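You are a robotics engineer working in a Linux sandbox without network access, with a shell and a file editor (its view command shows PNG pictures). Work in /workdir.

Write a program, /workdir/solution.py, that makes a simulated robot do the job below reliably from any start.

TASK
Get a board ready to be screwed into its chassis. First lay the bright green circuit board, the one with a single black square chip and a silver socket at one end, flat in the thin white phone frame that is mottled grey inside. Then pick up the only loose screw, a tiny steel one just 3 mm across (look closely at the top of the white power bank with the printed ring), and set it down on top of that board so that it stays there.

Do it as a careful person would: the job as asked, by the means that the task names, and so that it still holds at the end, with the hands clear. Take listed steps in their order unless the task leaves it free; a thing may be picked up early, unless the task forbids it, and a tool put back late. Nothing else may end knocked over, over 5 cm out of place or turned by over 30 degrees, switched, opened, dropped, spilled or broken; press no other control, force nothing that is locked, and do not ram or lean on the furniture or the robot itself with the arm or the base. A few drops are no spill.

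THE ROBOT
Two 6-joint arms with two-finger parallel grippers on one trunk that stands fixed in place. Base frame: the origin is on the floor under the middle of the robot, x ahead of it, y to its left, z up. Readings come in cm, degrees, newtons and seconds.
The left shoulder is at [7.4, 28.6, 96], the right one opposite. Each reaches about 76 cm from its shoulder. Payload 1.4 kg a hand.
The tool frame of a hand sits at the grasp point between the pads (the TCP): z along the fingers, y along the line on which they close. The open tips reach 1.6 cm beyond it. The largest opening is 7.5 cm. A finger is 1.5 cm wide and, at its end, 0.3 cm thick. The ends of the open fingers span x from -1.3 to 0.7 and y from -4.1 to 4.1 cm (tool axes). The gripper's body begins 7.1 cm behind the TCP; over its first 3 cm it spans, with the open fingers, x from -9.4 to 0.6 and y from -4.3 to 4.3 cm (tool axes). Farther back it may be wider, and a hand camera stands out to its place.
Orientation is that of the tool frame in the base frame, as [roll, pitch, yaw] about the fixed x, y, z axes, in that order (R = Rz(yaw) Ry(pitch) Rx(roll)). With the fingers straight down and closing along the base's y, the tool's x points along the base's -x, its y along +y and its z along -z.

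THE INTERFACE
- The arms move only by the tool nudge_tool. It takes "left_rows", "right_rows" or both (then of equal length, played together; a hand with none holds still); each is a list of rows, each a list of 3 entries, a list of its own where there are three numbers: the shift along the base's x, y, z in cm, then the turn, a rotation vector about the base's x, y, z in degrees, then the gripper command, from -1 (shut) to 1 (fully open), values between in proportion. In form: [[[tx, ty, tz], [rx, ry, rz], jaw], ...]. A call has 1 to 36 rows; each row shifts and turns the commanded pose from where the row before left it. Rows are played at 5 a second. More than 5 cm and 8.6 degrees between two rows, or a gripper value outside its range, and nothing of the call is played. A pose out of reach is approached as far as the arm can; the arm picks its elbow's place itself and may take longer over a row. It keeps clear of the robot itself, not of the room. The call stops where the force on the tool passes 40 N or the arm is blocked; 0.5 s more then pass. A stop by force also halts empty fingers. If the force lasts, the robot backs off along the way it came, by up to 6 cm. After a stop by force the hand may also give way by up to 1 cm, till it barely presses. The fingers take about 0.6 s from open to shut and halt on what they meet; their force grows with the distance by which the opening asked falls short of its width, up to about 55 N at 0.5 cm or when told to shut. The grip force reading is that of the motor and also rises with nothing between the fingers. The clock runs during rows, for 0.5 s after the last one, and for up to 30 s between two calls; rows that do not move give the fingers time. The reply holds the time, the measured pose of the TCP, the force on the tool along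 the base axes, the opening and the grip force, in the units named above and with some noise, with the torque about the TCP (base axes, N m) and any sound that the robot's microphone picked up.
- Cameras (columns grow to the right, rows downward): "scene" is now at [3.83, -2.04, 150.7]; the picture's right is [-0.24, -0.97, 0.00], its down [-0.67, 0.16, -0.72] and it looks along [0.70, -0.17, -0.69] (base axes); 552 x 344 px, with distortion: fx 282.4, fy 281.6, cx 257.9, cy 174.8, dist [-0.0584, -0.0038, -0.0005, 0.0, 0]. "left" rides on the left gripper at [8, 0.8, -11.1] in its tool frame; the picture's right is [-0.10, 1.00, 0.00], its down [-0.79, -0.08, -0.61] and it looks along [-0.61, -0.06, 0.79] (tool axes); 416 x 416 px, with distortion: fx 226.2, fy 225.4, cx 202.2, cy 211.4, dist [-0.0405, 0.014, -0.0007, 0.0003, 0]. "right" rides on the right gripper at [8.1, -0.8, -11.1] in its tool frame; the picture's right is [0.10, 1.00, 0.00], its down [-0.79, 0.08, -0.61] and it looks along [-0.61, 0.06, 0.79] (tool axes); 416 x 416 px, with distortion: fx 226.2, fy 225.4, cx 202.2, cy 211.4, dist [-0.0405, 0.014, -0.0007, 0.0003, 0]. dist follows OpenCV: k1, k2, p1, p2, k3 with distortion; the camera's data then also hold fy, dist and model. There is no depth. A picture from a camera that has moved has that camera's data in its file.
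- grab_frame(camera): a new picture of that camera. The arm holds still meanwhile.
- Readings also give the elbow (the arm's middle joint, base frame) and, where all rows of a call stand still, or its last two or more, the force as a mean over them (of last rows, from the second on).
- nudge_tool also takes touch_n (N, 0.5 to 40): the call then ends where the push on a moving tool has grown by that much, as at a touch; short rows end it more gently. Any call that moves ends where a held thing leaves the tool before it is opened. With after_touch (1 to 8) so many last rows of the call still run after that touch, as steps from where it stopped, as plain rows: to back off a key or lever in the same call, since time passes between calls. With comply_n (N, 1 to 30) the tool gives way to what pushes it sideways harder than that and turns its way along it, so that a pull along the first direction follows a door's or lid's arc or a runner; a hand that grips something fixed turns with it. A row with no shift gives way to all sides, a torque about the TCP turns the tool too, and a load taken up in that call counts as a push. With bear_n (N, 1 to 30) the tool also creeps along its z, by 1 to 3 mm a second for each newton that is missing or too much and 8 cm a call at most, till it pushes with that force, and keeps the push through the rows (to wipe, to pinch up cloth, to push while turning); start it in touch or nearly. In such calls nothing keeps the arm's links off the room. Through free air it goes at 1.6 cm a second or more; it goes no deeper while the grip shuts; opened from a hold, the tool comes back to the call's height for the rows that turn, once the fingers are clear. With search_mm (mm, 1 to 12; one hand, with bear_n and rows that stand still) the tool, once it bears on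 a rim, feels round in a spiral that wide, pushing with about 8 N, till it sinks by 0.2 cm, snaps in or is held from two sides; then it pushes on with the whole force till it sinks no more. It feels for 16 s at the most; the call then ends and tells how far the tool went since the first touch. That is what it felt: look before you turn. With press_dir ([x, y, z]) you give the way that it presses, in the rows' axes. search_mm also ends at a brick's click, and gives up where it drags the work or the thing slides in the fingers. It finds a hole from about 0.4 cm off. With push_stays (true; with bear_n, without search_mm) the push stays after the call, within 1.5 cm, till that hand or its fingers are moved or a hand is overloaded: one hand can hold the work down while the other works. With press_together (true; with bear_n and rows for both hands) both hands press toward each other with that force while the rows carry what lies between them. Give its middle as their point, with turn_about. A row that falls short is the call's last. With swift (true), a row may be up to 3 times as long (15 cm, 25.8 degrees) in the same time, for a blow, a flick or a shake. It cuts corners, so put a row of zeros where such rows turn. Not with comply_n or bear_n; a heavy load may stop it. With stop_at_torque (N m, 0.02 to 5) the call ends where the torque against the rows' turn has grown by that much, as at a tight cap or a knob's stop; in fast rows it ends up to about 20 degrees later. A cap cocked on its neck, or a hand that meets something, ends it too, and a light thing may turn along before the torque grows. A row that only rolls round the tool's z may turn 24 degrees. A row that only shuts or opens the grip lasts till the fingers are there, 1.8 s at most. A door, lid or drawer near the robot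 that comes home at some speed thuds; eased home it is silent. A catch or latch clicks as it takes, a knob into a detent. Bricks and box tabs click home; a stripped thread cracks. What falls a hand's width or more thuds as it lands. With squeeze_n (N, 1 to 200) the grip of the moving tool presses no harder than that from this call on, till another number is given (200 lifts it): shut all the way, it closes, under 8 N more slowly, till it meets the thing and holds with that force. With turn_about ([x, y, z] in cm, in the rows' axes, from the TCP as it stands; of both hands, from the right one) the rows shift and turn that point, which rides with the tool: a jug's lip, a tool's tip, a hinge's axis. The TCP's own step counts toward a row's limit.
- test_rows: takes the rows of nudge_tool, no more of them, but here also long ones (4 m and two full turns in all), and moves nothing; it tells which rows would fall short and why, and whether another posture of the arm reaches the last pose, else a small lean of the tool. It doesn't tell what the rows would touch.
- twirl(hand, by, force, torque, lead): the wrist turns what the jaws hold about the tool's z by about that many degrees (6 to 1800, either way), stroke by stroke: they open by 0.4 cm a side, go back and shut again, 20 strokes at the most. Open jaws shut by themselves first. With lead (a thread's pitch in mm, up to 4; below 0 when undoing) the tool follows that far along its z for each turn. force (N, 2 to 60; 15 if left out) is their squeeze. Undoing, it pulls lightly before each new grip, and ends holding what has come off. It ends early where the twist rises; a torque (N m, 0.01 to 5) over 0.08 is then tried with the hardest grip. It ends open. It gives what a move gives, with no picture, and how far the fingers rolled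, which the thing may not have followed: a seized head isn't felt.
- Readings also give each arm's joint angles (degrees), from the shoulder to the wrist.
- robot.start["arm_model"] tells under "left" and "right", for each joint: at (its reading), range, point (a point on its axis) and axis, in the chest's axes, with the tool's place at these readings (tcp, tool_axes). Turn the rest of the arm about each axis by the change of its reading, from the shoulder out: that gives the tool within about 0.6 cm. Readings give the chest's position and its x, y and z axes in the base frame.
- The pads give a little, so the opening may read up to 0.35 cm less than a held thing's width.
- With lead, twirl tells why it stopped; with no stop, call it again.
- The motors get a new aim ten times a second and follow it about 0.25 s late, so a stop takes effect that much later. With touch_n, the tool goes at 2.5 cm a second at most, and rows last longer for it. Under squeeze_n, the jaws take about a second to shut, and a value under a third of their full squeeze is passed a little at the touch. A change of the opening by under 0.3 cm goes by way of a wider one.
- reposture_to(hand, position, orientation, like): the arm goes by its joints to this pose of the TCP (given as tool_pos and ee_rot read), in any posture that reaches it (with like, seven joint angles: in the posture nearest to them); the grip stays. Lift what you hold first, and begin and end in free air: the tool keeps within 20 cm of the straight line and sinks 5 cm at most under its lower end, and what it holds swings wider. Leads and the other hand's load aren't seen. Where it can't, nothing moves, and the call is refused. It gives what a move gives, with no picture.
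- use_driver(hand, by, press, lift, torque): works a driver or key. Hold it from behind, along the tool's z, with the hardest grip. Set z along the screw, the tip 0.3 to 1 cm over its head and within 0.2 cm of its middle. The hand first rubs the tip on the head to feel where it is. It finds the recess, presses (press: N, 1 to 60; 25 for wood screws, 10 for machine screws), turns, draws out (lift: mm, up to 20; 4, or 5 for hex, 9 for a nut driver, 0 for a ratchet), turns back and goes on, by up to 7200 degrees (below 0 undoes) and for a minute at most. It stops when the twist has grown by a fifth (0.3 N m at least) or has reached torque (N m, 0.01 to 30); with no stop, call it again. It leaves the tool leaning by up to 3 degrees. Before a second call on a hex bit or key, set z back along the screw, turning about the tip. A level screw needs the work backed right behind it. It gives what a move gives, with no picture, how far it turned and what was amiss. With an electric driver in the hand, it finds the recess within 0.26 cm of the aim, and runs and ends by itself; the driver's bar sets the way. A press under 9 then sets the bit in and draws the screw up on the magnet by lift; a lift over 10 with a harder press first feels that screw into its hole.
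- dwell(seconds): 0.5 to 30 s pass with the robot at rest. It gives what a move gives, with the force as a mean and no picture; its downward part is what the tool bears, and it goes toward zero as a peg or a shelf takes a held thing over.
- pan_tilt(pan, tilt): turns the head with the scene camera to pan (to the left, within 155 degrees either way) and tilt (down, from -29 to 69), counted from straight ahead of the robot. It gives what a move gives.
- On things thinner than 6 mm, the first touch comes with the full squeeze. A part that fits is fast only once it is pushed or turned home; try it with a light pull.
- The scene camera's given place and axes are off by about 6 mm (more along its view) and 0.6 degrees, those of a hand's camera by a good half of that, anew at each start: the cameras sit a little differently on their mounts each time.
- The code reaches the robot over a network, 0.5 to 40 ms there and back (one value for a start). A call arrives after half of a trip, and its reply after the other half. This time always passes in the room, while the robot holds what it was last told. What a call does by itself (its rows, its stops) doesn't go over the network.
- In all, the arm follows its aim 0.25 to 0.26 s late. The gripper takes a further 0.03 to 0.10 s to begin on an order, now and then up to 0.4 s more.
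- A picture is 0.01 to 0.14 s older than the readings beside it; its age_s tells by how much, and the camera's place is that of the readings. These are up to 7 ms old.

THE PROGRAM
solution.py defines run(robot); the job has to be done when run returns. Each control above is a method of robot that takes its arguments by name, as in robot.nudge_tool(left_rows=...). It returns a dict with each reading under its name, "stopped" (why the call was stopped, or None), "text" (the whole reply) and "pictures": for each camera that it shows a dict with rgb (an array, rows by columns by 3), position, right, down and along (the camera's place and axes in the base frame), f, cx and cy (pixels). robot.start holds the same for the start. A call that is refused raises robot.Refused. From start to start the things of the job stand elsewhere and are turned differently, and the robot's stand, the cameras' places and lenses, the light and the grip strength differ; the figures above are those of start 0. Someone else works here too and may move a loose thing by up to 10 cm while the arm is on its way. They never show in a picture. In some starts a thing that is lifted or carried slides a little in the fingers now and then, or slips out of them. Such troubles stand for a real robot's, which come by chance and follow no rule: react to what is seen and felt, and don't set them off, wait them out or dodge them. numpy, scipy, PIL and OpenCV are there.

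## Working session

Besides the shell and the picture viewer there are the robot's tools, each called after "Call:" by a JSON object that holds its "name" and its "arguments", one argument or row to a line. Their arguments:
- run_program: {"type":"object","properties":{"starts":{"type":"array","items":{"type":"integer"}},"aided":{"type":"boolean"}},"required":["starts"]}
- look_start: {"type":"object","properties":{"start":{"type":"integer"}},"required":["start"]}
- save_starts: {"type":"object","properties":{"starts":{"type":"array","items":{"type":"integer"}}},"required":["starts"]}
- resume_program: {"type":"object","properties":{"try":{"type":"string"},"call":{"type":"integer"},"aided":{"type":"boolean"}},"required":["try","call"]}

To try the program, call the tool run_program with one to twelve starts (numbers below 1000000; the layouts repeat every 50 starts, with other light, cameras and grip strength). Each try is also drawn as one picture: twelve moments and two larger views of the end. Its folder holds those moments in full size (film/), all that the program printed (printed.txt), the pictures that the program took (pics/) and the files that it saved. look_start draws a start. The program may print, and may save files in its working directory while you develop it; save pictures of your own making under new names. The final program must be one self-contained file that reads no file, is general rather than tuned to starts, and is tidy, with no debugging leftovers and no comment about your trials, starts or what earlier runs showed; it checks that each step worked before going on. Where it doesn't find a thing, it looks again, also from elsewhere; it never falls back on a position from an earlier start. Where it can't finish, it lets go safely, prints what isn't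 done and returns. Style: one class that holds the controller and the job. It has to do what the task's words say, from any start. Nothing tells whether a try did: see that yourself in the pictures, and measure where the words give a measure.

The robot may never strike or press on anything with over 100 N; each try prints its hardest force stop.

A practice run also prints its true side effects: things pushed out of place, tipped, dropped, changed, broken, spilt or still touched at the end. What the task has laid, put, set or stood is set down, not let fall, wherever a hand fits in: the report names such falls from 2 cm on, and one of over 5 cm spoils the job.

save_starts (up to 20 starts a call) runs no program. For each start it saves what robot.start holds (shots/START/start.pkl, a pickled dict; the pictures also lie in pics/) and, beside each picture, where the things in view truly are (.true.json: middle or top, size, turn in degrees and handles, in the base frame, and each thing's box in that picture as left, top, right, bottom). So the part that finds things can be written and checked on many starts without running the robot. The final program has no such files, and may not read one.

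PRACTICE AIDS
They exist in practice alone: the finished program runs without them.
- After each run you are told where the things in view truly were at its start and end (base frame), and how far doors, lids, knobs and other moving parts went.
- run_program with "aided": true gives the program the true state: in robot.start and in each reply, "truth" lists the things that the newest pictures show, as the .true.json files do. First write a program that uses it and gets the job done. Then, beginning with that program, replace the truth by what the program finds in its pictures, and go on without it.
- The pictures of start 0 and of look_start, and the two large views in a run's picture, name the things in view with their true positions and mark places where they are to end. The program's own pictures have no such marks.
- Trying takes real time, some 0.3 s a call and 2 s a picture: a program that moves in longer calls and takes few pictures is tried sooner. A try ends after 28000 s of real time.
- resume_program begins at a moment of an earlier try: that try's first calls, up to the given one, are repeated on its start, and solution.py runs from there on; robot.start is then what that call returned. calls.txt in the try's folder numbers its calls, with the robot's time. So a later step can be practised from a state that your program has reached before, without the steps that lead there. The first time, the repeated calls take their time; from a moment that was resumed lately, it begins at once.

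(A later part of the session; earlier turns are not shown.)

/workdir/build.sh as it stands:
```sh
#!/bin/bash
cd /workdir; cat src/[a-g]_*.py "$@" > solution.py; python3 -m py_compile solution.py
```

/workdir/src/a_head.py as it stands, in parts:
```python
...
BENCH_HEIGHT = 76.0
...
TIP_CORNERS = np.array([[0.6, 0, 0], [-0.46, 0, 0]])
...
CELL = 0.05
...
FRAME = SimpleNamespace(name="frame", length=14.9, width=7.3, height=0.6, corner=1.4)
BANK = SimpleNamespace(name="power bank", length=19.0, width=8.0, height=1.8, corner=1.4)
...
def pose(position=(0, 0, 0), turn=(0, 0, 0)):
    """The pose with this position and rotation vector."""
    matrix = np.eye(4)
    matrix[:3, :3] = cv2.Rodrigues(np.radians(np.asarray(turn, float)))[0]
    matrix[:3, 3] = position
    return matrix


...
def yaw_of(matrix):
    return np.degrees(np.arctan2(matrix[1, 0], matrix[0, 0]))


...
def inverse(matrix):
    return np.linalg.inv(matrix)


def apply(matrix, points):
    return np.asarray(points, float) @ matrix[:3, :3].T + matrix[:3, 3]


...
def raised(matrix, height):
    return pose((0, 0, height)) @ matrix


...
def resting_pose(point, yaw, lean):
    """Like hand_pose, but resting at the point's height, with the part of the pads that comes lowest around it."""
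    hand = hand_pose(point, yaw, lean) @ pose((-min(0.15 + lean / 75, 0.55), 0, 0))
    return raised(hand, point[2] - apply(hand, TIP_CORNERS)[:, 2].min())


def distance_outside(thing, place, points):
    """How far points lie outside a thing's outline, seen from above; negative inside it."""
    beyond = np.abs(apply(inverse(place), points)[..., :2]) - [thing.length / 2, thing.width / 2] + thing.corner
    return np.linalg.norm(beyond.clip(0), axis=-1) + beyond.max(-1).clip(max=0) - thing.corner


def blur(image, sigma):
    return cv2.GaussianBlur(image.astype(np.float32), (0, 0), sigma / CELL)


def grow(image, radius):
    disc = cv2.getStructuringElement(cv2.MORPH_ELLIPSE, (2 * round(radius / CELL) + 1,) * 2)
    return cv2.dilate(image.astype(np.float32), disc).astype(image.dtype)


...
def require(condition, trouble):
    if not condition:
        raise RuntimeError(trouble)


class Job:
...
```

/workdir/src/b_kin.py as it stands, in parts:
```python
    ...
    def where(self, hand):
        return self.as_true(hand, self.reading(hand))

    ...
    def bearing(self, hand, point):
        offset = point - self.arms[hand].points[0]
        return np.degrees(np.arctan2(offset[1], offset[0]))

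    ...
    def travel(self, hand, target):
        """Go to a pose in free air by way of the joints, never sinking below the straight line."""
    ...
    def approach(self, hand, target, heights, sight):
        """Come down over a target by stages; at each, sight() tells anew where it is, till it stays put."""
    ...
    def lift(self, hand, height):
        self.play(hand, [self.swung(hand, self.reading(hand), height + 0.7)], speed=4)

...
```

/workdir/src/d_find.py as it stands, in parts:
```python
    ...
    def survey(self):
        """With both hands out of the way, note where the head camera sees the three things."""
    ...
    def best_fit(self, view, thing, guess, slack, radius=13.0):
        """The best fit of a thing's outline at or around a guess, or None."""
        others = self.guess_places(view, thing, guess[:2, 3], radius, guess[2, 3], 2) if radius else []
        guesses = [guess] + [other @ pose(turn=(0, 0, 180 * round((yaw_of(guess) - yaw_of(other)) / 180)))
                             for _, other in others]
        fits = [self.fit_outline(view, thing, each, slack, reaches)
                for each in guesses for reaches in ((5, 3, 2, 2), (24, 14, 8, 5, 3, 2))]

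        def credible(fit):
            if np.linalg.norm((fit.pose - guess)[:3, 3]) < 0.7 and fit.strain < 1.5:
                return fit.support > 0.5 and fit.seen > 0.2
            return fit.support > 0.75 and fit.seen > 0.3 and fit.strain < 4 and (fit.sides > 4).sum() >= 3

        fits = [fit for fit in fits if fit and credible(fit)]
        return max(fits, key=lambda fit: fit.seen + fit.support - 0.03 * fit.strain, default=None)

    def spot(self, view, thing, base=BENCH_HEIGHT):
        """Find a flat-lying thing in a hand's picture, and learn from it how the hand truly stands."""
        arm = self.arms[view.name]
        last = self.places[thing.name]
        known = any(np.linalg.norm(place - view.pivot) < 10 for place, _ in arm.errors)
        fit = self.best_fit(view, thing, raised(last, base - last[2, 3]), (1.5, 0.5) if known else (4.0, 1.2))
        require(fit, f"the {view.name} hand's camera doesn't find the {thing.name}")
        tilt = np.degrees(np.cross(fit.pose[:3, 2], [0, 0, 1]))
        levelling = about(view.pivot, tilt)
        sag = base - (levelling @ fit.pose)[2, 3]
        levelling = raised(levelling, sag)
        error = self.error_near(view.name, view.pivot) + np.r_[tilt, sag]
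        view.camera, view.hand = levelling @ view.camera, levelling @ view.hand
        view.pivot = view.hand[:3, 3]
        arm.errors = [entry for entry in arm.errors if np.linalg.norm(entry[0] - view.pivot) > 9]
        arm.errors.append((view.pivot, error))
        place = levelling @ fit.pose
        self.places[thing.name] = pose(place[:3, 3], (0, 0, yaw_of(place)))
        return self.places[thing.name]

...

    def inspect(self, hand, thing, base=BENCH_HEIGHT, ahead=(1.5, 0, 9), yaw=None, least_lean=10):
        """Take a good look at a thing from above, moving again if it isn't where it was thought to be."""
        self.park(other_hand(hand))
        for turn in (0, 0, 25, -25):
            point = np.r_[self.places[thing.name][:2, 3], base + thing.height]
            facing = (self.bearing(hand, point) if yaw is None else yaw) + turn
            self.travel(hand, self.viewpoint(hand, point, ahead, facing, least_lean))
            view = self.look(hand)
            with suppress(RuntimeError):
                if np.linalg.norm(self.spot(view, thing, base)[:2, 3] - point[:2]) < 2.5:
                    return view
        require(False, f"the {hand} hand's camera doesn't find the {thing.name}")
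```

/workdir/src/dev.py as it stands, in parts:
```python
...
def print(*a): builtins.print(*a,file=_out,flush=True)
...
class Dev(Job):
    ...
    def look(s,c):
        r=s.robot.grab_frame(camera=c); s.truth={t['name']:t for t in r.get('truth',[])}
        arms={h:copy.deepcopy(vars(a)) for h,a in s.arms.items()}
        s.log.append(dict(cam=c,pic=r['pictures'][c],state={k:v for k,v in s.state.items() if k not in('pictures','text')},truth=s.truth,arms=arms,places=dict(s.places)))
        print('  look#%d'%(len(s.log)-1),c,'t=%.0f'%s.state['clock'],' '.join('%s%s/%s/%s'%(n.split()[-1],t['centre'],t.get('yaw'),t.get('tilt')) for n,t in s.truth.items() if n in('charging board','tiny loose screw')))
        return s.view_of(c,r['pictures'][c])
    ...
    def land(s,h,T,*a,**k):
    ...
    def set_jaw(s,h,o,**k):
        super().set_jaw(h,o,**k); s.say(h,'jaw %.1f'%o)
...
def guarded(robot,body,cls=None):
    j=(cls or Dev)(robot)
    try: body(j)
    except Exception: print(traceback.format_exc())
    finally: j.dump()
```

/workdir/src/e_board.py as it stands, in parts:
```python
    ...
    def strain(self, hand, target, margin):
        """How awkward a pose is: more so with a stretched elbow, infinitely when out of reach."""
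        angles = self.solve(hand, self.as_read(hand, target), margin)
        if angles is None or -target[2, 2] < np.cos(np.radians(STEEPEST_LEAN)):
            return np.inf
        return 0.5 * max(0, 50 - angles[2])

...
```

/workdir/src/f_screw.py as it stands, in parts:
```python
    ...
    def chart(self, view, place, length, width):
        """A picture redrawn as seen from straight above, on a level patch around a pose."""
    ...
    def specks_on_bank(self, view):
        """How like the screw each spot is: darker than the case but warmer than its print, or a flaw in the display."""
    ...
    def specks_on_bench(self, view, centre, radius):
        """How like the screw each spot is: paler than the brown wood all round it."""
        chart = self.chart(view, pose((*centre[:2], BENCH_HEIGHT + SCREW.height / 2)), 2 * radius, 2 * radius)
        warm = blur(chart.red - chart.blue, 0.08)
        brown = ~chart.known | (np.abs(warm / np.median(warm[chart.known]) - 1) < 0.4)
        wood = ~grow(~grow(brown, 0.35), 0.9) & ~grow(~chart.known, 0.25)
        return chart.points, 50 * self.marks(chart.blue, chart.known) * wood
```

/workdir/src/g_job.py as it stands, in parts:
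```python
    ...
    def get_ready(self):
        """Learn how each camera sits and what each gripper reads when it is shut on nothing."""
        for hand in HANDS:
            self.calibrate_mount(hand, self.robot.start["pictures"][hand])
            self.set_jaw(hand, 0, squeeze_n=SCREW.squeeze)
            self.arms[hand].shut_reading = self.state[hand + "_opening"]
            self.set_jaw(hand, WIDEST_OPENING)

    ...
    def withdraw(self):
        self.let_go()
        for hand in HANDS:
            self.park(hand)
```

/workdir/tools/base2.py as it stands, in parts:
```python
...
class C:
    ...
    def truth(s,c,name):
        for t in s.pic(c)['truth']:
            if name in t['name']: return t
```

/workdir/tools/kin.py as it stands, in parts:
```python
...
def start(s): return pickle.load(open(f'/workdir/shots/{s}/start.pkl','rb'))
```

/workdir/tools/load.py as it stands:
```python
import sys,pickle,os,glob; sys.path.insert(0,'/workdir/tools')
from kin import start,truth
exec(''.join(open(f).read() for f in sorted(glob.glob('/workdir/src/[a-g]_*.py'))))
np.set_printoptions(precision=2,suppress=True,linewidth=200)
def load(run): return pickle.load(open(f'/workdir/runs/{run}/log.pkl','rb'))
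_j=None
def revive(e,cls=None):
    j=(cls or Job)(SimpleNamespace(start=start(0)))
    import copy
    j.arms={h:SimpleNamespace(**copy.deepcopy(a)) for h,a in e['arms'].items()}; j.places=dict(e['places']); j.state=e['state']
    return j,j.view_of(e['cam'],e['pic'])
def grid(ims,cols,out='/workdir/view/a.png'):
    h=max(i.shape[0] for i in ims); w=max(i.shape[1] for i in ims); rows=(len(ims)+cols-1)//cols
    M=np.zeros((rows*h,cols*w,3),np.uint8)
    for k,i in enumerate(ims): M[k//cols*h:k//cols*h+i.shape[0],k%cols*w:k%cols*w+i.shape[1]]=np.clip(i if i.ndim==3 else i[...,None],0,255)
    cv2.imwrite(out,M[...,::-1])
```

View /workdir/view/a.png

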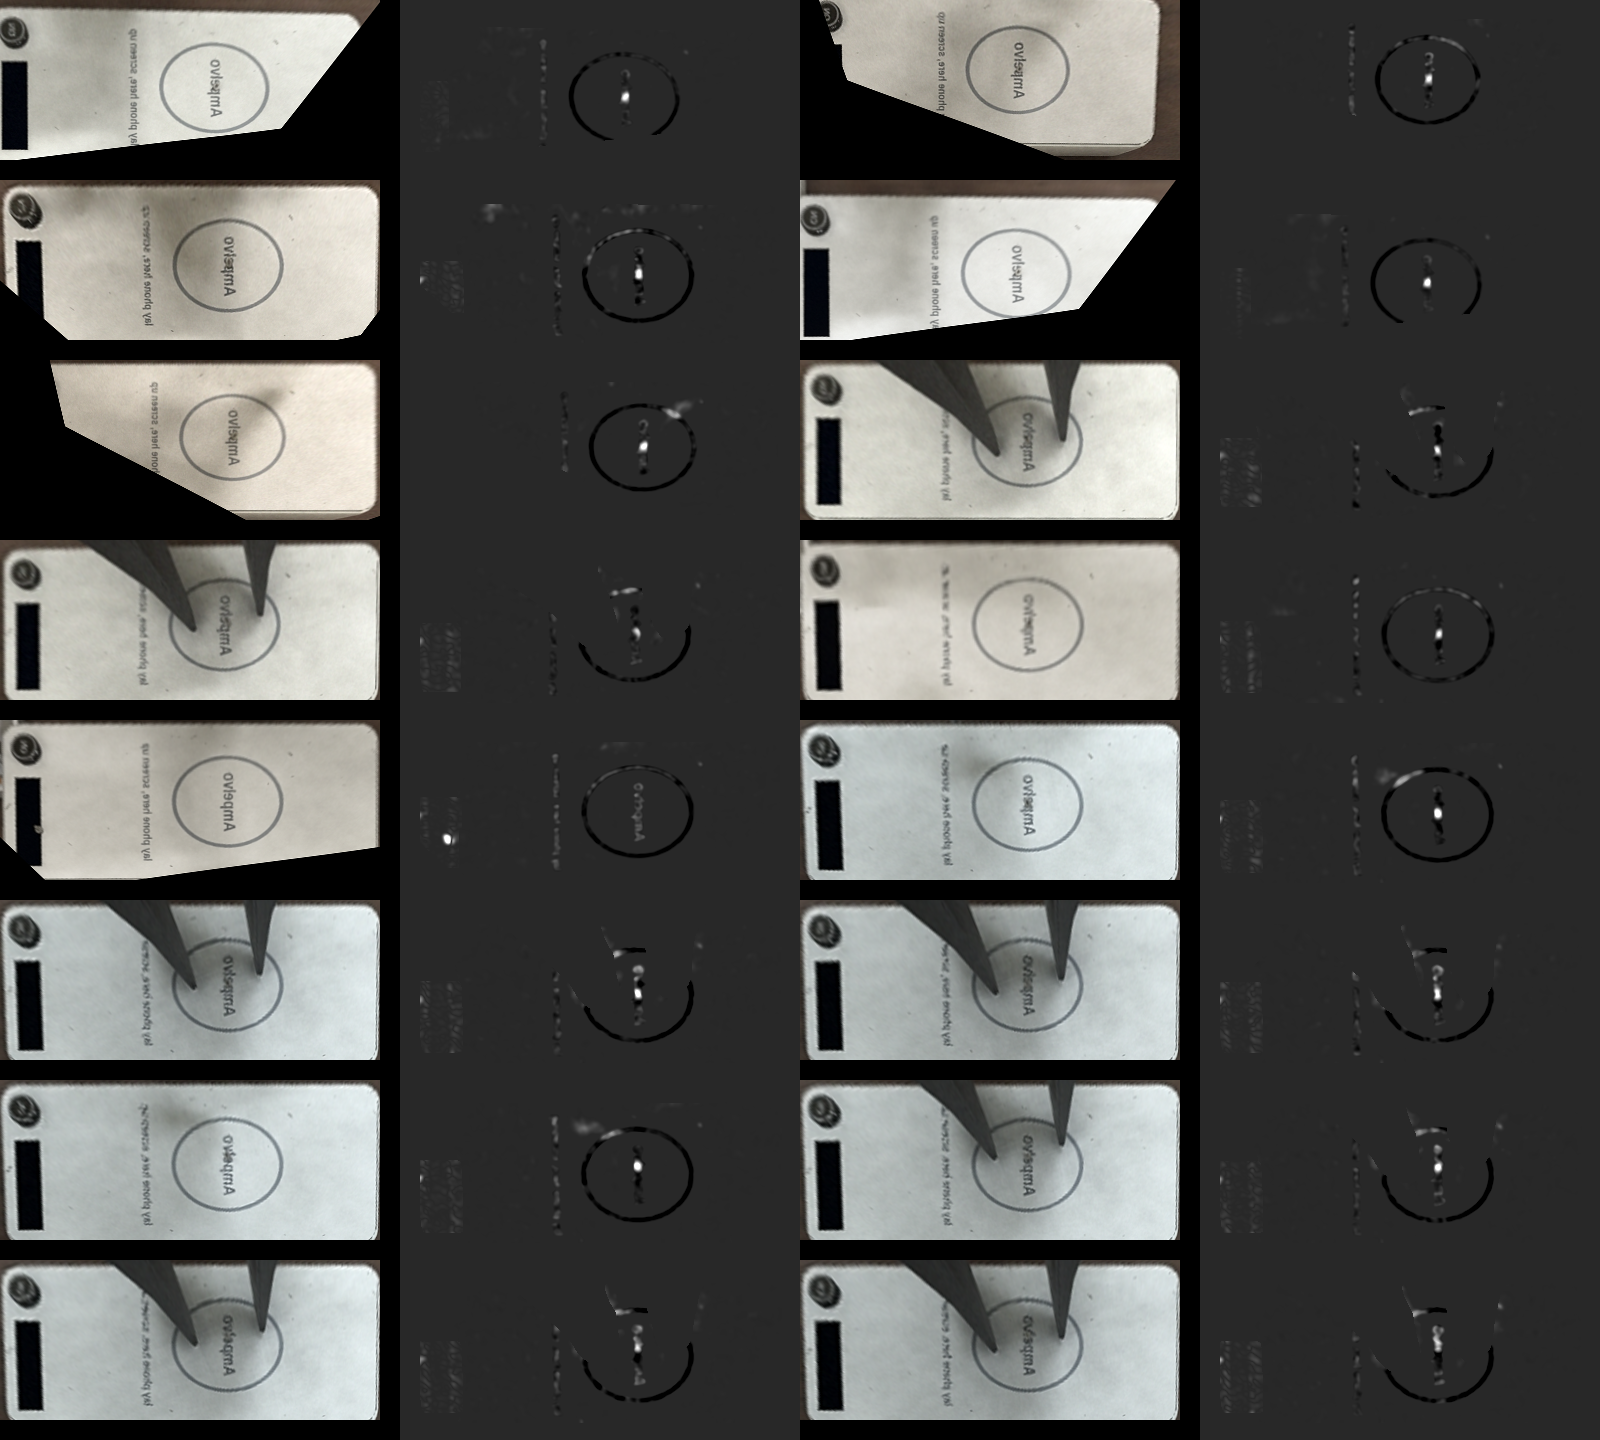

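```bash
cd /workdir; python3 - <<'E'
p='src/f_screw.py'; s=open(p).read()
a=s.index("        warm = blur(chart.red - chart.blue, 0.08)")
s=s[:a]+'''        warm, pale = blur(chart.red - chart.blue, 0.5), blur(chart.blue, 0.08)
        ring = cv2.circle(np.zeros((31, 31), np.uint8), (15, 15), round(0.6 / CELL), 1, 3)
        wood = ~grow(~chart.known, 0.25) & (warm > 0.6 * np.median(warm[chart.known]))
        return chart.points, 60 * (pale - cv2.dilate(pale, ring)) * wood
'''
open(p,'w').write(s)
E
cat > /tmp/d5.py <<'E'
exec(open('/workdir/tools/load.py').read())
L=load('025_start1')
for k in range(15,26):
    j,v=revive(L[k]); P,sc=j.specks_on_bench(v,np.array([41,4,76]),12); p=P[np.unravel_index(sc.argmax(),sc.shape)]; far=np.linalg.norm(P-p,axis=-1)>0.6
    print(k,p[:2],'%.1f %.1f'%(sc.max(),sc[far].max()),P[np.unravel_index((sc*far).argmax(),sc.shape)][:2])
V=[x for x in pickle.load(open('/tmp/V.pkl','rb')) if x[0][:3] in('025','026')]
for fine,coarse in ((.09,.4),(.09,.25),(.07,.2),(.11,.25),(.11,.18)):
    st=[]
    class J(Job):
        marks=staticmethod(lambda im,k: Job.marks(im,k,fine,coarse)*.4/coarse**1*0+Job.marks(im,k,fine,coarse)*(1-(.09/.4)**1)/(1-fine/coarse))
    j=J(SimpleNamespace(start=start(0)))
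    for r,k,v,pl,S in V:
        if v.hand[2,3]>78.6: continue
        j.places=pl; P,sc=j.specks_on_bank(v); sc=sc*(np.linalg.norm((P-v.hand[:3,3])[...,:2],axis=-1)<2); p=P[np.unravel_index(sc.argmax(),sc.shape)]
        far=np.linalg.norm(P-p,axis=-1)>0.35; st.append((sc.max(),sc.max()/sc[far].max()))
    print(fine,coarse,len(st),np.percentile(st,[0,5,15,25,50],axis=0).T.ravel())
E
python3 /tmp/d5.py
```

```text
15 [46.4   6.65] 2.6 2.0 [49.7 14.2]
16 [40.6  3.9] 23.6 2.3 [35.85 -4.45]
17 [40.8   3.85] 22.5 3.3 [48.95 -2.55]
18 [40.95  3.75] 24.7 5.1 [49.25 -2.8 ]
19 [40.8   3.75] 24.7 6.0 [48.85 -2.6 ]
20 [41.2  3.5] 11.5 7.2 [52.9  -5.45]
21 [41.55  3.15] 20.5 2.1 [40.6   4.95]
22 [40.7  6.1] 45.5 4.5 [50.7 -1.8]
23 [40.5   6.15] 36.9 8.0 [52.8 -3.5]
24 [40.6   6.35] 34.7 11.2 [47.15  1.35]
25 [40.8  6.5] 27.1 7.1 [51.25 -1.6 ]
0.09 0.4 48 [ 2.28  7.52 11.27 12.59 15.47  1.08  1.17  1.37  1.67  2.46]
0.09 0.25 48 [ 2.25  6.38 10.03 12.41 15.47  1.    1.07  1.49  1.71  2.51]
0.07 0.2 48 [ 3.39  5.61  8.26 11.42 14.46  1.01  1.04  1.23  1.4   2.19]
0.11 0.25 48 [ 2.03  6.36 10.19 11.92 15.68  1.02  1.18  1.37  1.76  2.61]
0.11 0.18 48 [ 2.09  4.67  8.29 10.38 13.4   1.    1.02  1.27  1.55  2.32]
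```

```bash
cd /workdir; python3 - <<'E'
p='src/f_screw.py'; s=open(p).read()
s=s.replace('''        return chart.points, 60 * (pale''','''        for thing in (BANK, FRAME):
            wood &= distance_outside(thing, self.places[thing.name], chart.points) > 0.3
        return chart.points, 60 * (pale''')
s+='''
    def sight_screw(self, view, touching=False):
        """Find the screw again, preferring its last place; fingers that touch tell the surface's true height."""
        last = self.screw
        if last[2] == BENCH_HEIGHT:
            points, score = self.specks_on_bench(view, last, 4)
        else:
            local = apply(inverse(self.places[BANK.name]), last)
            with suppress(RuntimeError):
                self.spot(view, BANK, radius=0)
            last = apply(self.places[BANK.name], local)
            points, score = self.specks_on_bank(view)
        score = score * (0.5 + 0.5 * np.exp(-np.sum((points - last)[..., :2] ** 2, -1) / 0.8))
        require(score.max() > 5, "the screw is no longer where it was")
        found, eye = points[np.unravel_index(score.argmax(), score.shape)], view.camera[:3, 3]
        self.screw = np.r_[found[:2], last[2]]
        if touching:
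            gap = apply(view.hand, TIP_CORNERS)[:, 2].min() - last[2]
            found = found + (eye - found) * gap / (eye - found)[2]
        return np.r_[found[:2], last[2]]
'''
open(p,'w').write(s)
p='src/d_find.py'; s=open(p).read()
s=s.replace('''        guesses = [guess] + [other @ pose(turn=(0, 0, 180 * round((yaw_of(guess) - yaw_of(other)) / 180)))
                             for _, other in others]
''','''        rival = FRAME if thing is BANK else BANK
        guesses = [guess] + [other @ pose(turn=(0, 0, 180 * round((yaw_of(guess) - yaw_of(other)) / 180)))
                             for _, other in others
                             if distance_outside(rival, self.places[rival.name], other[:3, 3]) > 0]
''')
s=s.replace("def spot(self, view, thing, base=BENCH_HEIGHT):","def spot(self, view, thing, radius=13.0):")
s=s.replace("raised(last, base - last[2, 3]), (1.5, 0.5) if known else (4.0, 1.2))","raised(last, BENCH_HEIGHT - last[2, 3]),\n                            (1.5, 0.5) if known else (4.0, 1.2), radius)")
s=s.replace("sag = base - ","sag = BENCH_HEIGHT - ")
s=s.replace("def inspect(self, hand, thing, base=BENCH_HEIGHT, ","def inspect(self, hand, thing, ").replace("base + thing.height]","BENCH_HEIGHT + thing.height]").replace("self.spot(view, thing, base)","self.spot(view, thing)")
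open(p,'w').write(s)
E
cat > /tmp/t4.py <<'E'
def tr(j):
    t=j.truth.get('tiny loose screw'); return t and (t['centre'],t['tilt'])
def body(j):
    j.get_ready(); j.survey(); h='left'; a=j.arms[h]
    rng=np.random.default_rng(int(j.places['board'][0,3]*100))
    v=j.inspect(h,BANK,ahead=(1.5,0,7),yaw=0,least_lean=18)
    c=j.places['power bank'][:3,3]+[0,0,1.8]; j.screw=c+[0,1.9,0]
    def find():
        j.travel(h,resting_pose(c+[5,0,3],0,34)); S=j.sight_screw(j.look(h)); print('FOUND',S,tr(j)); return S
    j.set_jaw(h,4); S=find()
    def easy(S,lean):
        while j.strain(h,resting_pose(S,j.bearing(h,S),lean),5)>2: lean+=2
        return lean
    for n in range(12):
      try:
        lean=easy(S,[8,16,24][n%3]); yaw=j.bearing(h,S); dx=rng.uniform(0,.3); loc=None
        def sight(touching=False):
            nonlocal S,loc
            v=j.look(h); S=j.sight_screw(v,touching)
            if touching:
                low=apply(v.hand,TIP_CORNERS)[:,2].min(); loc=np.r_[apply(inverse(v.hand),np.r_[S[:2],low+.15])[:2],low-S[2]]
            return resting_pose(S,yaw,lean)@pose((dx,0,0))
        j.set_jaw(h,4)
        T=j.approach(h,resting_pose(S,yaw,lean),(3,),sight)
        j.land(h,T,(0.3,0.6),0.8,lambda:sight(True))
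        j.set_jaw(h,0.9); mode=n%4; R=[]; t0=j.state['clock']
        g=lambda:R.append((j.state['left_opening'],j.state['left_finger_force']))
        if mode==0: j.set_jaw(h,0,squeeze_n=4)
        if mode==1: j.set_jaw(h,0,squeeze_n=1.5); g(); j.set_jaw(h,0,squeeze_n=6)
        if mode==2: j.set_jaw(h,0.45,squeeze_n=200); g(); j.set_jaw(h,0.06)
        if mode==3:
            rows=[[[0,0,0],[0,0,0],2*o/7.5-1] for o in np.linspace(.85,.04,14)]; j.state=j.robot.nudge_tool(left_rows=rows,squeeze_n=200); a.jaw=rows[-1][2]
        g(); F=j.state['left_ft_force']; dt=j.state['clock']-t0
        try:
            j.lift(h,1.5); g(); 
            P=c+[rng.uniform(-1,1),rng.uniform(-1,4),0]; l2=easy(P,lean)
            T=resting_pose(P,j.bearing(h,P),l2); j.travel(h,raised(T,2))
            j.land(h,T,(1,1),0.8); g()
        except RuntimeError as e: print('SLIP',e)
        w=j.where(h)[:3,3]; j.set_jaw(h,1.7); j.lift(h,3); j.screw=np.r_[w[:2],77.8]
        S0=S; S=find()
        print('CYCLE lean %d loc %s mode %d'%(lean,loc,mode),R,'Fz %.0f dt %.1f'%(F[2],dt),'moved %.1f off %.1f tilt'%(np.linalg.norm(S-S0),np.linalg.norm((S-w)[:2])),tr(j) and tr(j)[1])
      except RuntimeError as e: print('TROUBLE',e); j.lift(h,3); S=find()
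    j.withdraw()
def run(robot): guarded(robot,body)
E
./build.sh src/dev.py /tmp/t4.py
```

```text
(no output)
```

Call:
{"name": "run_program", "arguments": {
  "starts": [34,9,84,14],
  "aided": true
}}

```text
start 34: the program ran to its end; ended at 404 s after 296 calls; force stops 0; side effects: loose screw tipped; picture: runs/027_start34/film.png
truly, at the start (base frame, cm): charging board middle [45.4, -20.0, 76.3], turned 54.0 degrees; white phone frame middle [59.3, -0.8, 76.3], turned -165.0 degrees; power bank button middle [45.4, 11.9, 77.9], slid to -0.0 (shut 0.0, open 0.2); wireless power bank middle [42.9, 20.0, 76.9], turned 0.0 degrees; red opened phone middle [63.5, 12.0, 76.4], turned -90.0 degrees
truly, at the end (base frame, cm): charging board middle [45.4, -20.0, 76.3], turned 54.0 degrees; white phone frame middle [59.3, -0.8, 76.3], turned -165.0 degrees; tiny loose screw middle [43.2, 22.3, 77.9], turned 37.0 degrees; wireless power bank middle [43.0, 20.2, 76.9], turned 0.0 degrees; power bank button middle [45.5, 12.1, 77.9], slid to -0.0 (shut 0.0, open 0.2)
truly, parts that move: power bank button slides from 0 (shut) to 2 (open) mm: -0 at the start, -0 to -0 on the way, -0 at the end; hot plate power button slides from 0 (shut) to 2 (open) mm: -0 at the start, -0 to -0 on the way, -0 at the end; hot plate dial turns from -50 (shut) to 50 (open) degrees: -50 at the start, -50 to -50 on the way, -50 at the end

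start 9: the program ran to its end; ended at 622 s after 429 calls; force stops 0; side effects: loose screw tipped; picture: runs/027_start9/film.png
truly, at the start (base frame, cm): charging board middle [41.1, -3.6, 76.3], turned -122.0 degrees; white phone frame middle [65.4, 0.0, 76.3], turned -23.0 degrees; wireless power bank middle [47.9, 20.0, 76.9], turned 0.0 degrees; red opened phone middle [68.5, 12.0, 76.4], turned -90.0 degrees
truly, at the end (base frame, cm): charging board middle [41.1, -3.6, 76.3], turned -122.0 degrees; white phone frame middle [65.4, 0.0, 76.3], turned -23.0 degrees; wireless power bank middle [48.1, 20.0, 76.9], turned -1.0 degrees; power bank button middle [50.6, 11.8, 77.9], slid to -0.0 (shut 0.0, open 0.2); red opened phone middle [68.5, 12.0, 76.4], turned -90.0 degrees; gold back cover middle [83.0, 20.5, 76.3], turned -4.0 degrees; hot plate power button middle [84.3, 9.8, 79.1], slid to -0.0 (shut 0.0, open 0.2); hot plate dial middle [83.5, -2.8, 78.8], turned to -50.0 degrees (shut -50.0, open 50.0); dark grey phone middle [87.0, 38.4, 76.9], turned 13.0 degrees; beige rag middle [89.9, 32.3, 77.0], its own corners [[81.3, 35.9, 76.3], [84.9, 24.7, 76.2], [97.4, 29.5, 76.6], [95.2, 39.7, 76.8]], 73% lying open; yellow tester screwdriver middle [80.8, 52.1, 76.9], turned 40.0 degrees; screen hot plate middle [90.0, 3.0, 79.6], turned -90.0 degrees; green precision screwdriver middle [87.5, 47.1, 77.0], turned -6.0 degrees
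truly, parts that move: hot plate dial turns from -50 (shut) to 50 (open) degrees: -50 at the start, -50 to -50 on the way, -50 at the end; power bank button slides from 0 (shut) to 2 (open) mm: -0 at the start, -0 to -0 on the way, -0 at the end; hot plate power button slides from 0 (shut) to 2 (open) mm: -0 at the start, -0 to -0 on the way, -0 at the end

start 84: the program ran to its end; ended at 569 s after 398 calls; force stops 0; side effects: none; picture: runs/027_start84/film.png
truly, at the start (base frame, cm): charging board middle [45.4, -20.0, 76.3], turned 54.0 degrees; white phone frame middle [59.3, -0.8, 76.3], turned -165.0 degrees; power bank button middle [45.4, 11.9, 77.9], slid to -0.0 (shut 0.0, open 0.2); wireless power bank middle [42.9, 20.0, 76.9], turned 0.0 degrees; red opened phone middle [63.5, 12.0, 76.4], turned -90.0 degrees
truly, at the end (base frame, cm): charging board middle [45.4, -20.0, 76.3], turned 54.0 degrees; white phone frame middle [59.3, -0.8, 76.3], turned -165.0 degrees; tiny loose screw middle [44.4, 19.3, 77.9], turned -134.0 degrees; wireless power bank middle [43.0, 19.1, 76.9], turned -1.0 degrees; power bank button middle [45.4, 11.0, 77.9], slid to -0.0 (shut 0.0, open 0.2)
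truly, parts that move: power bank button slides from 0 (shut) to 2 (open) mm: -0 at the start, -0 to -0 on the way, -0 at the end; hot plate power button slides from 0 (shut) to 2 (open) mm: -0 at the start, -0 to -0 on the way, -0 at the end; hot plate dial turns from -50 (shut) to 50 (open) degrees: -50 at the start, -50 to -50 on the way, -50 at the end

start 14: the program ran to its end; ended at 280 s after 198 calls; force stops 0; side effects: loose screw tipped; loose screw on the floor; loose screw was dropped, not set down; picture: runs/027_start14/film.png
truly, at the start (base frame, cm): charging board middle [35.0, -4.8, 76.3], turned -161.0 degrees; white phone frame middle [48.0, -2.0, 76.3], turned -90.0 degrees; wireless power bank middle [42.9, 15.0, 76.9], turned 0.0 degrees; power bank button middle [45.4, 6.9, 77.9], slid to -0.0 (shut 0.0, open 0.2); red opened phone middle [63.5, 7.0, 76.4], turned -90.0 degrees; hot plate dial middle [78.5, -7.8, 78.8], turned to -50.0 degrees (shut -50.0, open 50.0)
truly, at the end (base frame, cm): charging board middle [35.0, -4.8, 76.3], turned -161.0 degrees; white phone frame middle [48.0, -2.0, 76.3], turned -90.0 degrees; wireless power bank middle [43.0, 15.1, 76.9], turned 0.0 degrees; power bank button middle [45.5, 7.0, 77.9], slid to -0.0 (shut 0.0, open 0.2); red opened phone middle [63.5, 7.0, 76.4], turned -90.0 degrees; gold back cover middle [78.0, 15.5, 76.3], turned -4.0 degrees; hot plate power button middle [79.3, 4.8, 79.1], slid to -0.0 (shut 0.0, open 0.2); hot plate dial middle [78.5, -7.8, 78.8], turned to -50.0 degrees (shut -50.0, open 50.0); dark grey phone middle [82.0, 33.4, 76.9], turned 13.0 degrees; beige rag middle [84.9, 27.3, 77.0], its own corners [[76.3, 30.9, 76.3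], [79.9, 19.7, 76.2], [92.4, 24.5, 76.6], [90.2, 34.7, 76.8]], 73% lying open; yellow tester screwdriver middle [75.8, 47.1, 76.9], turned 40.0 degrees; screen hot plate middle [85.0, -2.0, 79.6], turned -90.0 degrees; green precision screwdriver middle [82.5, 42.1, 77.0], turned -6.0 degrees
truly, parts that move: power bank button slides from 0 (shut) to 2 (open) mm: -0 at the start, -0 to -0 on the way, -0 at the end; hot plate dial turns from -50 (shut) to 50 (open) degrees: -50 at the start, -50 to -50 on the way, -50 at the end; hot plate power button slides from 0 (shut) to 2 (open) mm: -0 at the start, -0 to -0 on the way, -0 at the end
```

```bash
cd /workdir; for s in 34 9 84 14; do echo == $s; grep -E "CYCLE|TROUBLE|SLIP|^RuntimeError" runs/027_start$s/out.txt | cut -c1-170; done
```

```text
== 34
CYCLE lean 8 loc [ 0.37 -0.07  0.21] mode 0 [(0.0, 41.5), (0.0, 42.5), (0.0, 42.3)] Fz 2 dt 1.3 moved 0.6 off 1.5 tilt 0
CYCLE lean 16 loc [ 0.2  -0.    0.13] mode 1 [(0.0, 51.9), (0.0, 52.2), (0.0, 52.4), (0.0, 52.4)] Fz 1 dt 2.5 moved 2.6 off 0.4 tilt 0
CYCLE lean 24 loc [0.55 0.04 0.15] mode 2 [(0.38, 0.2), (0.0, 58.8), (0.0, 58.2), (0.0, 58.1)] Fz 3 dt 2.5 moved 1.2 off 0.5 tilt 0
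CYCLE lean 8 loc [0.02 0.03 0.22] mode 3 [(0.0, 58.5), (0.0, 58.6), (0.0, 58.3)] Fz 1 dt 3.6 moved 0.4 off 0.4 tilt 0
CYCLE lean 16 loc [0.43 0.13 0.12] mode 0 [(0.0, 48.2), (0.0, 48.4), (0.0, 48.5)] Fz 3 dt 1.4 moved 2.1 off 0.3 tilt 0
CYCLE lean 24 loc [0.54 0.05 0.11] mode 1 [(0.28, 6.2), (0.28, 5.9), (0.28, 6.6), (0.28, 5.9)] Fz 2 dt 3.0 moved 3.3 off 0.6 tilt 0
CYCLE lean 8 loc [0.3  0.07 0.12] mode 2 [(0.45, 0.2), (0.17, 58.9), (0.17, 59.1), (0.17, 58.6)] Fz 2 dt 2.7 moved 3.6 off 0.3 tilt 0
CYCLE lean 16 loc [ 0.05 -0.03  0.13] mode 3 [(0.0, 45.5), (0.0, 45.6), (0.0, 45.4)] Fz 3 dt 3.7 moved 0.8 off 1.4 tilt 116
TROUBLE the screw is no longer where it was
TROUBLE the screw is no longer where it was
TROUBLE the screw is no longer where it was
TROUBLE the screw is no longer where it was
== 9
CYCLE lean 8 loc [ 0.04 -0.05  0.36] mode 0 [(0.0, 52.0), (0.0, 52.1), (0.0, 51.8)] Fz 2 dt 1.6 moved 2.0 off 0.4 tilt 0
CYCLE lean 16 loc [ 0.27 -0.01  0.3 ] mode 1 [(0.0, 43.2), (0.0, 42.7), (0.0, 42.5), (0.0, 42.6)] Fz 1 dt 2.5 moved 1.5 off 0.3 tilt 0
CYCLE lean 24 loc [ 0.36 -0.04  0.16] mode 2 [(0.38, 0.0), (0.0, 51.8), (0.0, 52.0), (0.0, 51.9)] Fz 2 dt 2.5 moved 3.1 off 0.3 tilt 0
CYCLE lean 8 loc [ 0.18 -0.01  0.34] mode 3 [(0.0, 51.9), (0.0, 52.2), (0.0, 51.4)] Fz 2 dt 4.9 moved 2.8 off 0.4 tilt 0
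CYCLE lean 16 loc [0.2  0.03 0.16] mode 0 [(0.0, 43.2), (0.0, 42.4), (0.0, 42.5)] Fz 1 dt 1.4 moved 2.7 off 0.3 tilt 0
CYCLE lean 24 loc [ 0.54 -0.01  0.18] mode 1 [(0.0, 43.3), (0.0, 43.6), (0.0, 43.9), (0.0, 43.6)] Fz 2 dt 2.5 moved 2.0 off 0.3 tilt 0
CYCLE lean 8 loc [0.18 0.06 0.3 ] mode 2 [(0.41, 0.2), (0.0, 51.7), (0.0, 52.3), (0.0, 52.0)] Fz 1 dt 2.9 moved 3.0 off 0.3 tilt 0
CYCLE lean 16 loc [ 0.23 -0.09  0.18] mode 3 [(0.18, 51.5), (0.18, 52.6), (0.18, 51.5)] Fz 3 dt 4.0 moved 2.9 off 0.3 tilt 115
CYCLE lean 24 loc [0.32 0.18 0.19] mode 0 [(0.0, 39.6), (0.0, 39.7), (0.0, 39.7)] Fz 2 dt 1.1 moved 0.9 off 2.2 tilt 0
CYCLE lean 8 loc [ 0.12 -0.06  0.35] mode 1 [(0.27, 5.3), (0.27, 5.4), (0.27, 5.6), (0.27, 6.0)] Fz 2 dt 2.7 moved 3.5 off 0.2 tilt 0
CYCLE lean 16 loc [ 0.13 -0.01  0.18] mode 2 [(0.46, 0.0), (0.0, 50.8), (0.0, 52.0), (0.0, 50.4)] Fz 2 dt 2.7 moved 3.4 off 0.7 tilt 0
TROUBLE the screw is no longer where it was
RuntimeError: the screw is no longer where it was
    except RuntimeError as e: print('TROUBLE',e); j.lift(h,3); S=find()
RuntimeError: the screw is no longer where it was
== 84
CYCLE lean 8 loc [ 0.   -0.05  0.5 ] mode 0 [(0.0, 29.7), (0.0, 29.7), (0.0, 29.5)] Fz 3 dt 1.3 moved 0.7 off 7.6 tilt 0
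CYCLE lean 16 loc [0.1  0.01 0.48] mode 1 [(0.0, 58.5), (0.0, 58.6), (0.0, 58.5), (0.0, 58.8)] Fz 2 dt 2.5 moved 4.6 off 0.1 tilt 0
CYCLE lean 24 loc [ 0.13 -0.    0.14] mode 2 [(0.43, 0.0), (0.0, 45.8), (0.0, 45.7), (0.0, 44.9)] Fz 3 dt 2.7 moved 0.4 off 1.1 tilt 0
CYCLE lean 8 loc [ 0.15 -0.02  0.38] mode 3 [(0.0, 55.2), (0.0, 55.5), (0.0, 55.8)] Fz 2 dt 4.0 moved 0.7 off 0.2 tilt 0
CYCLE lean 16 loc [ 0.59 -0.16  0.14] mode 0 [(0.26, 7.4), (0.26, 7.4), (0.26, 7.2)] Fz 1 dt 2.0 moved 1.4 off 0.5 tilt 0
CYCLE lean 24 loc [ 0.05 -0.08  0.13] mode 1 [(0.0, 45.0), (0.0, 45.3), (0.0, 45.2), (0.0, 44.7)] Fz 2 dt 2.5 moved 0.4 off 1.6 tilt 0
CYCLE lean 8 loc [0.38 0.16 0.36] mode 2 [(0.48, 0.0), (0.17, 59.4), (0.17, 59.3), (0.17, 59.2)] Fz 2 dt 2.3 moved 0.4 off 0.4 tilt 0
CYCLE lean 16 loc [0.36 0.19 0.14] mode 3 [(0.0, 58.2), (0.0, 58.8), (0.0, 58.1)] Fz 2 dt 4.6 moved 3.8 off 0.4 tilt 0
CYCLE lean 24 loc [ 0.3  -0.02  0.1 ] mode 0 [(0.0, 48.1), (0.0, 48.6), (0.0, 48.1)] Fz 4 dt 1.4 moved 1.4 off 0.2 tilt 0
CYCLE lean 8 loc [0.21 0.12 0.4 ] mode 1 [(0.0, 58.4), (0.0, 58.3), (0.0, 58.5), (0.0, 58.7)] Fz 3 dt 2.7 moved 3.6 off 0.3 tilt 0
CYCLE lean 16 loc [0.31 0.08 0.15] mode 2 [(0.36, 0.1), (0.0, 45.1), (0.0, 44.6), (0.0, 45.7)] Fz 3 dt 2.7 moved 0.6 off 2.0 tilt 0
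CYCLE lean 24 loc [0.45 0.07 0.13] mode 3 [(0.0, 58.4), (0.0, 58.4), (0.0, 58.8)] Fz 3 dt 3.8 moved 0.5 off 0.4 tilt 0
== 14
CYCLE lean 8 loc [ 0.02 -0.13  0.2 ] mode 0 [(0.29, 7.4), (0.29, 6.4), (0.29, 6.6)] Fz 4 dt 1.6 moved 1.4 off 0.3 tilt 0
CYCLE lean 16 loc [ 0.08 -0.1   0.23] mode 1 [(0.0, 51.9), (0.0, 52.4), (0.0, 52.0), (0.0, 52.9)] Fz 3 dt 2.5 moved 0.2 off 0.4 tilt 0
CYCLE lean 24 loc [ 0.36 -0.04  0.11] mode 2 [(0.42, 0.0), (0.17, 56.2), (0.17, 56.3), (0.17, 56.2)] Fz 3 dt 2.7 moved 0.8 off 0.3 tilt 0
CYCLE lean 8 loc [ 0.18 -0.07  0.38] mode 3 [(0.0, 43.1), (0.0, 43.7), (0.0, 43.0)] Fz 2 dt 3.8 moved 2.6 off 2.6 tilt 90
TROUBLE the left hand stopped: stopped in row 3 (left hand): the held thing left the tool; the commanded pose is now the measured one
TROUBLE the screw is no longer where it was
RuntimeError: the screw is no longer where it was
    except RuntimeError as e: print('TROUBLE',e); j.lift(h,3); S=find()
RuntimeError: the screw is no longer where it was
```

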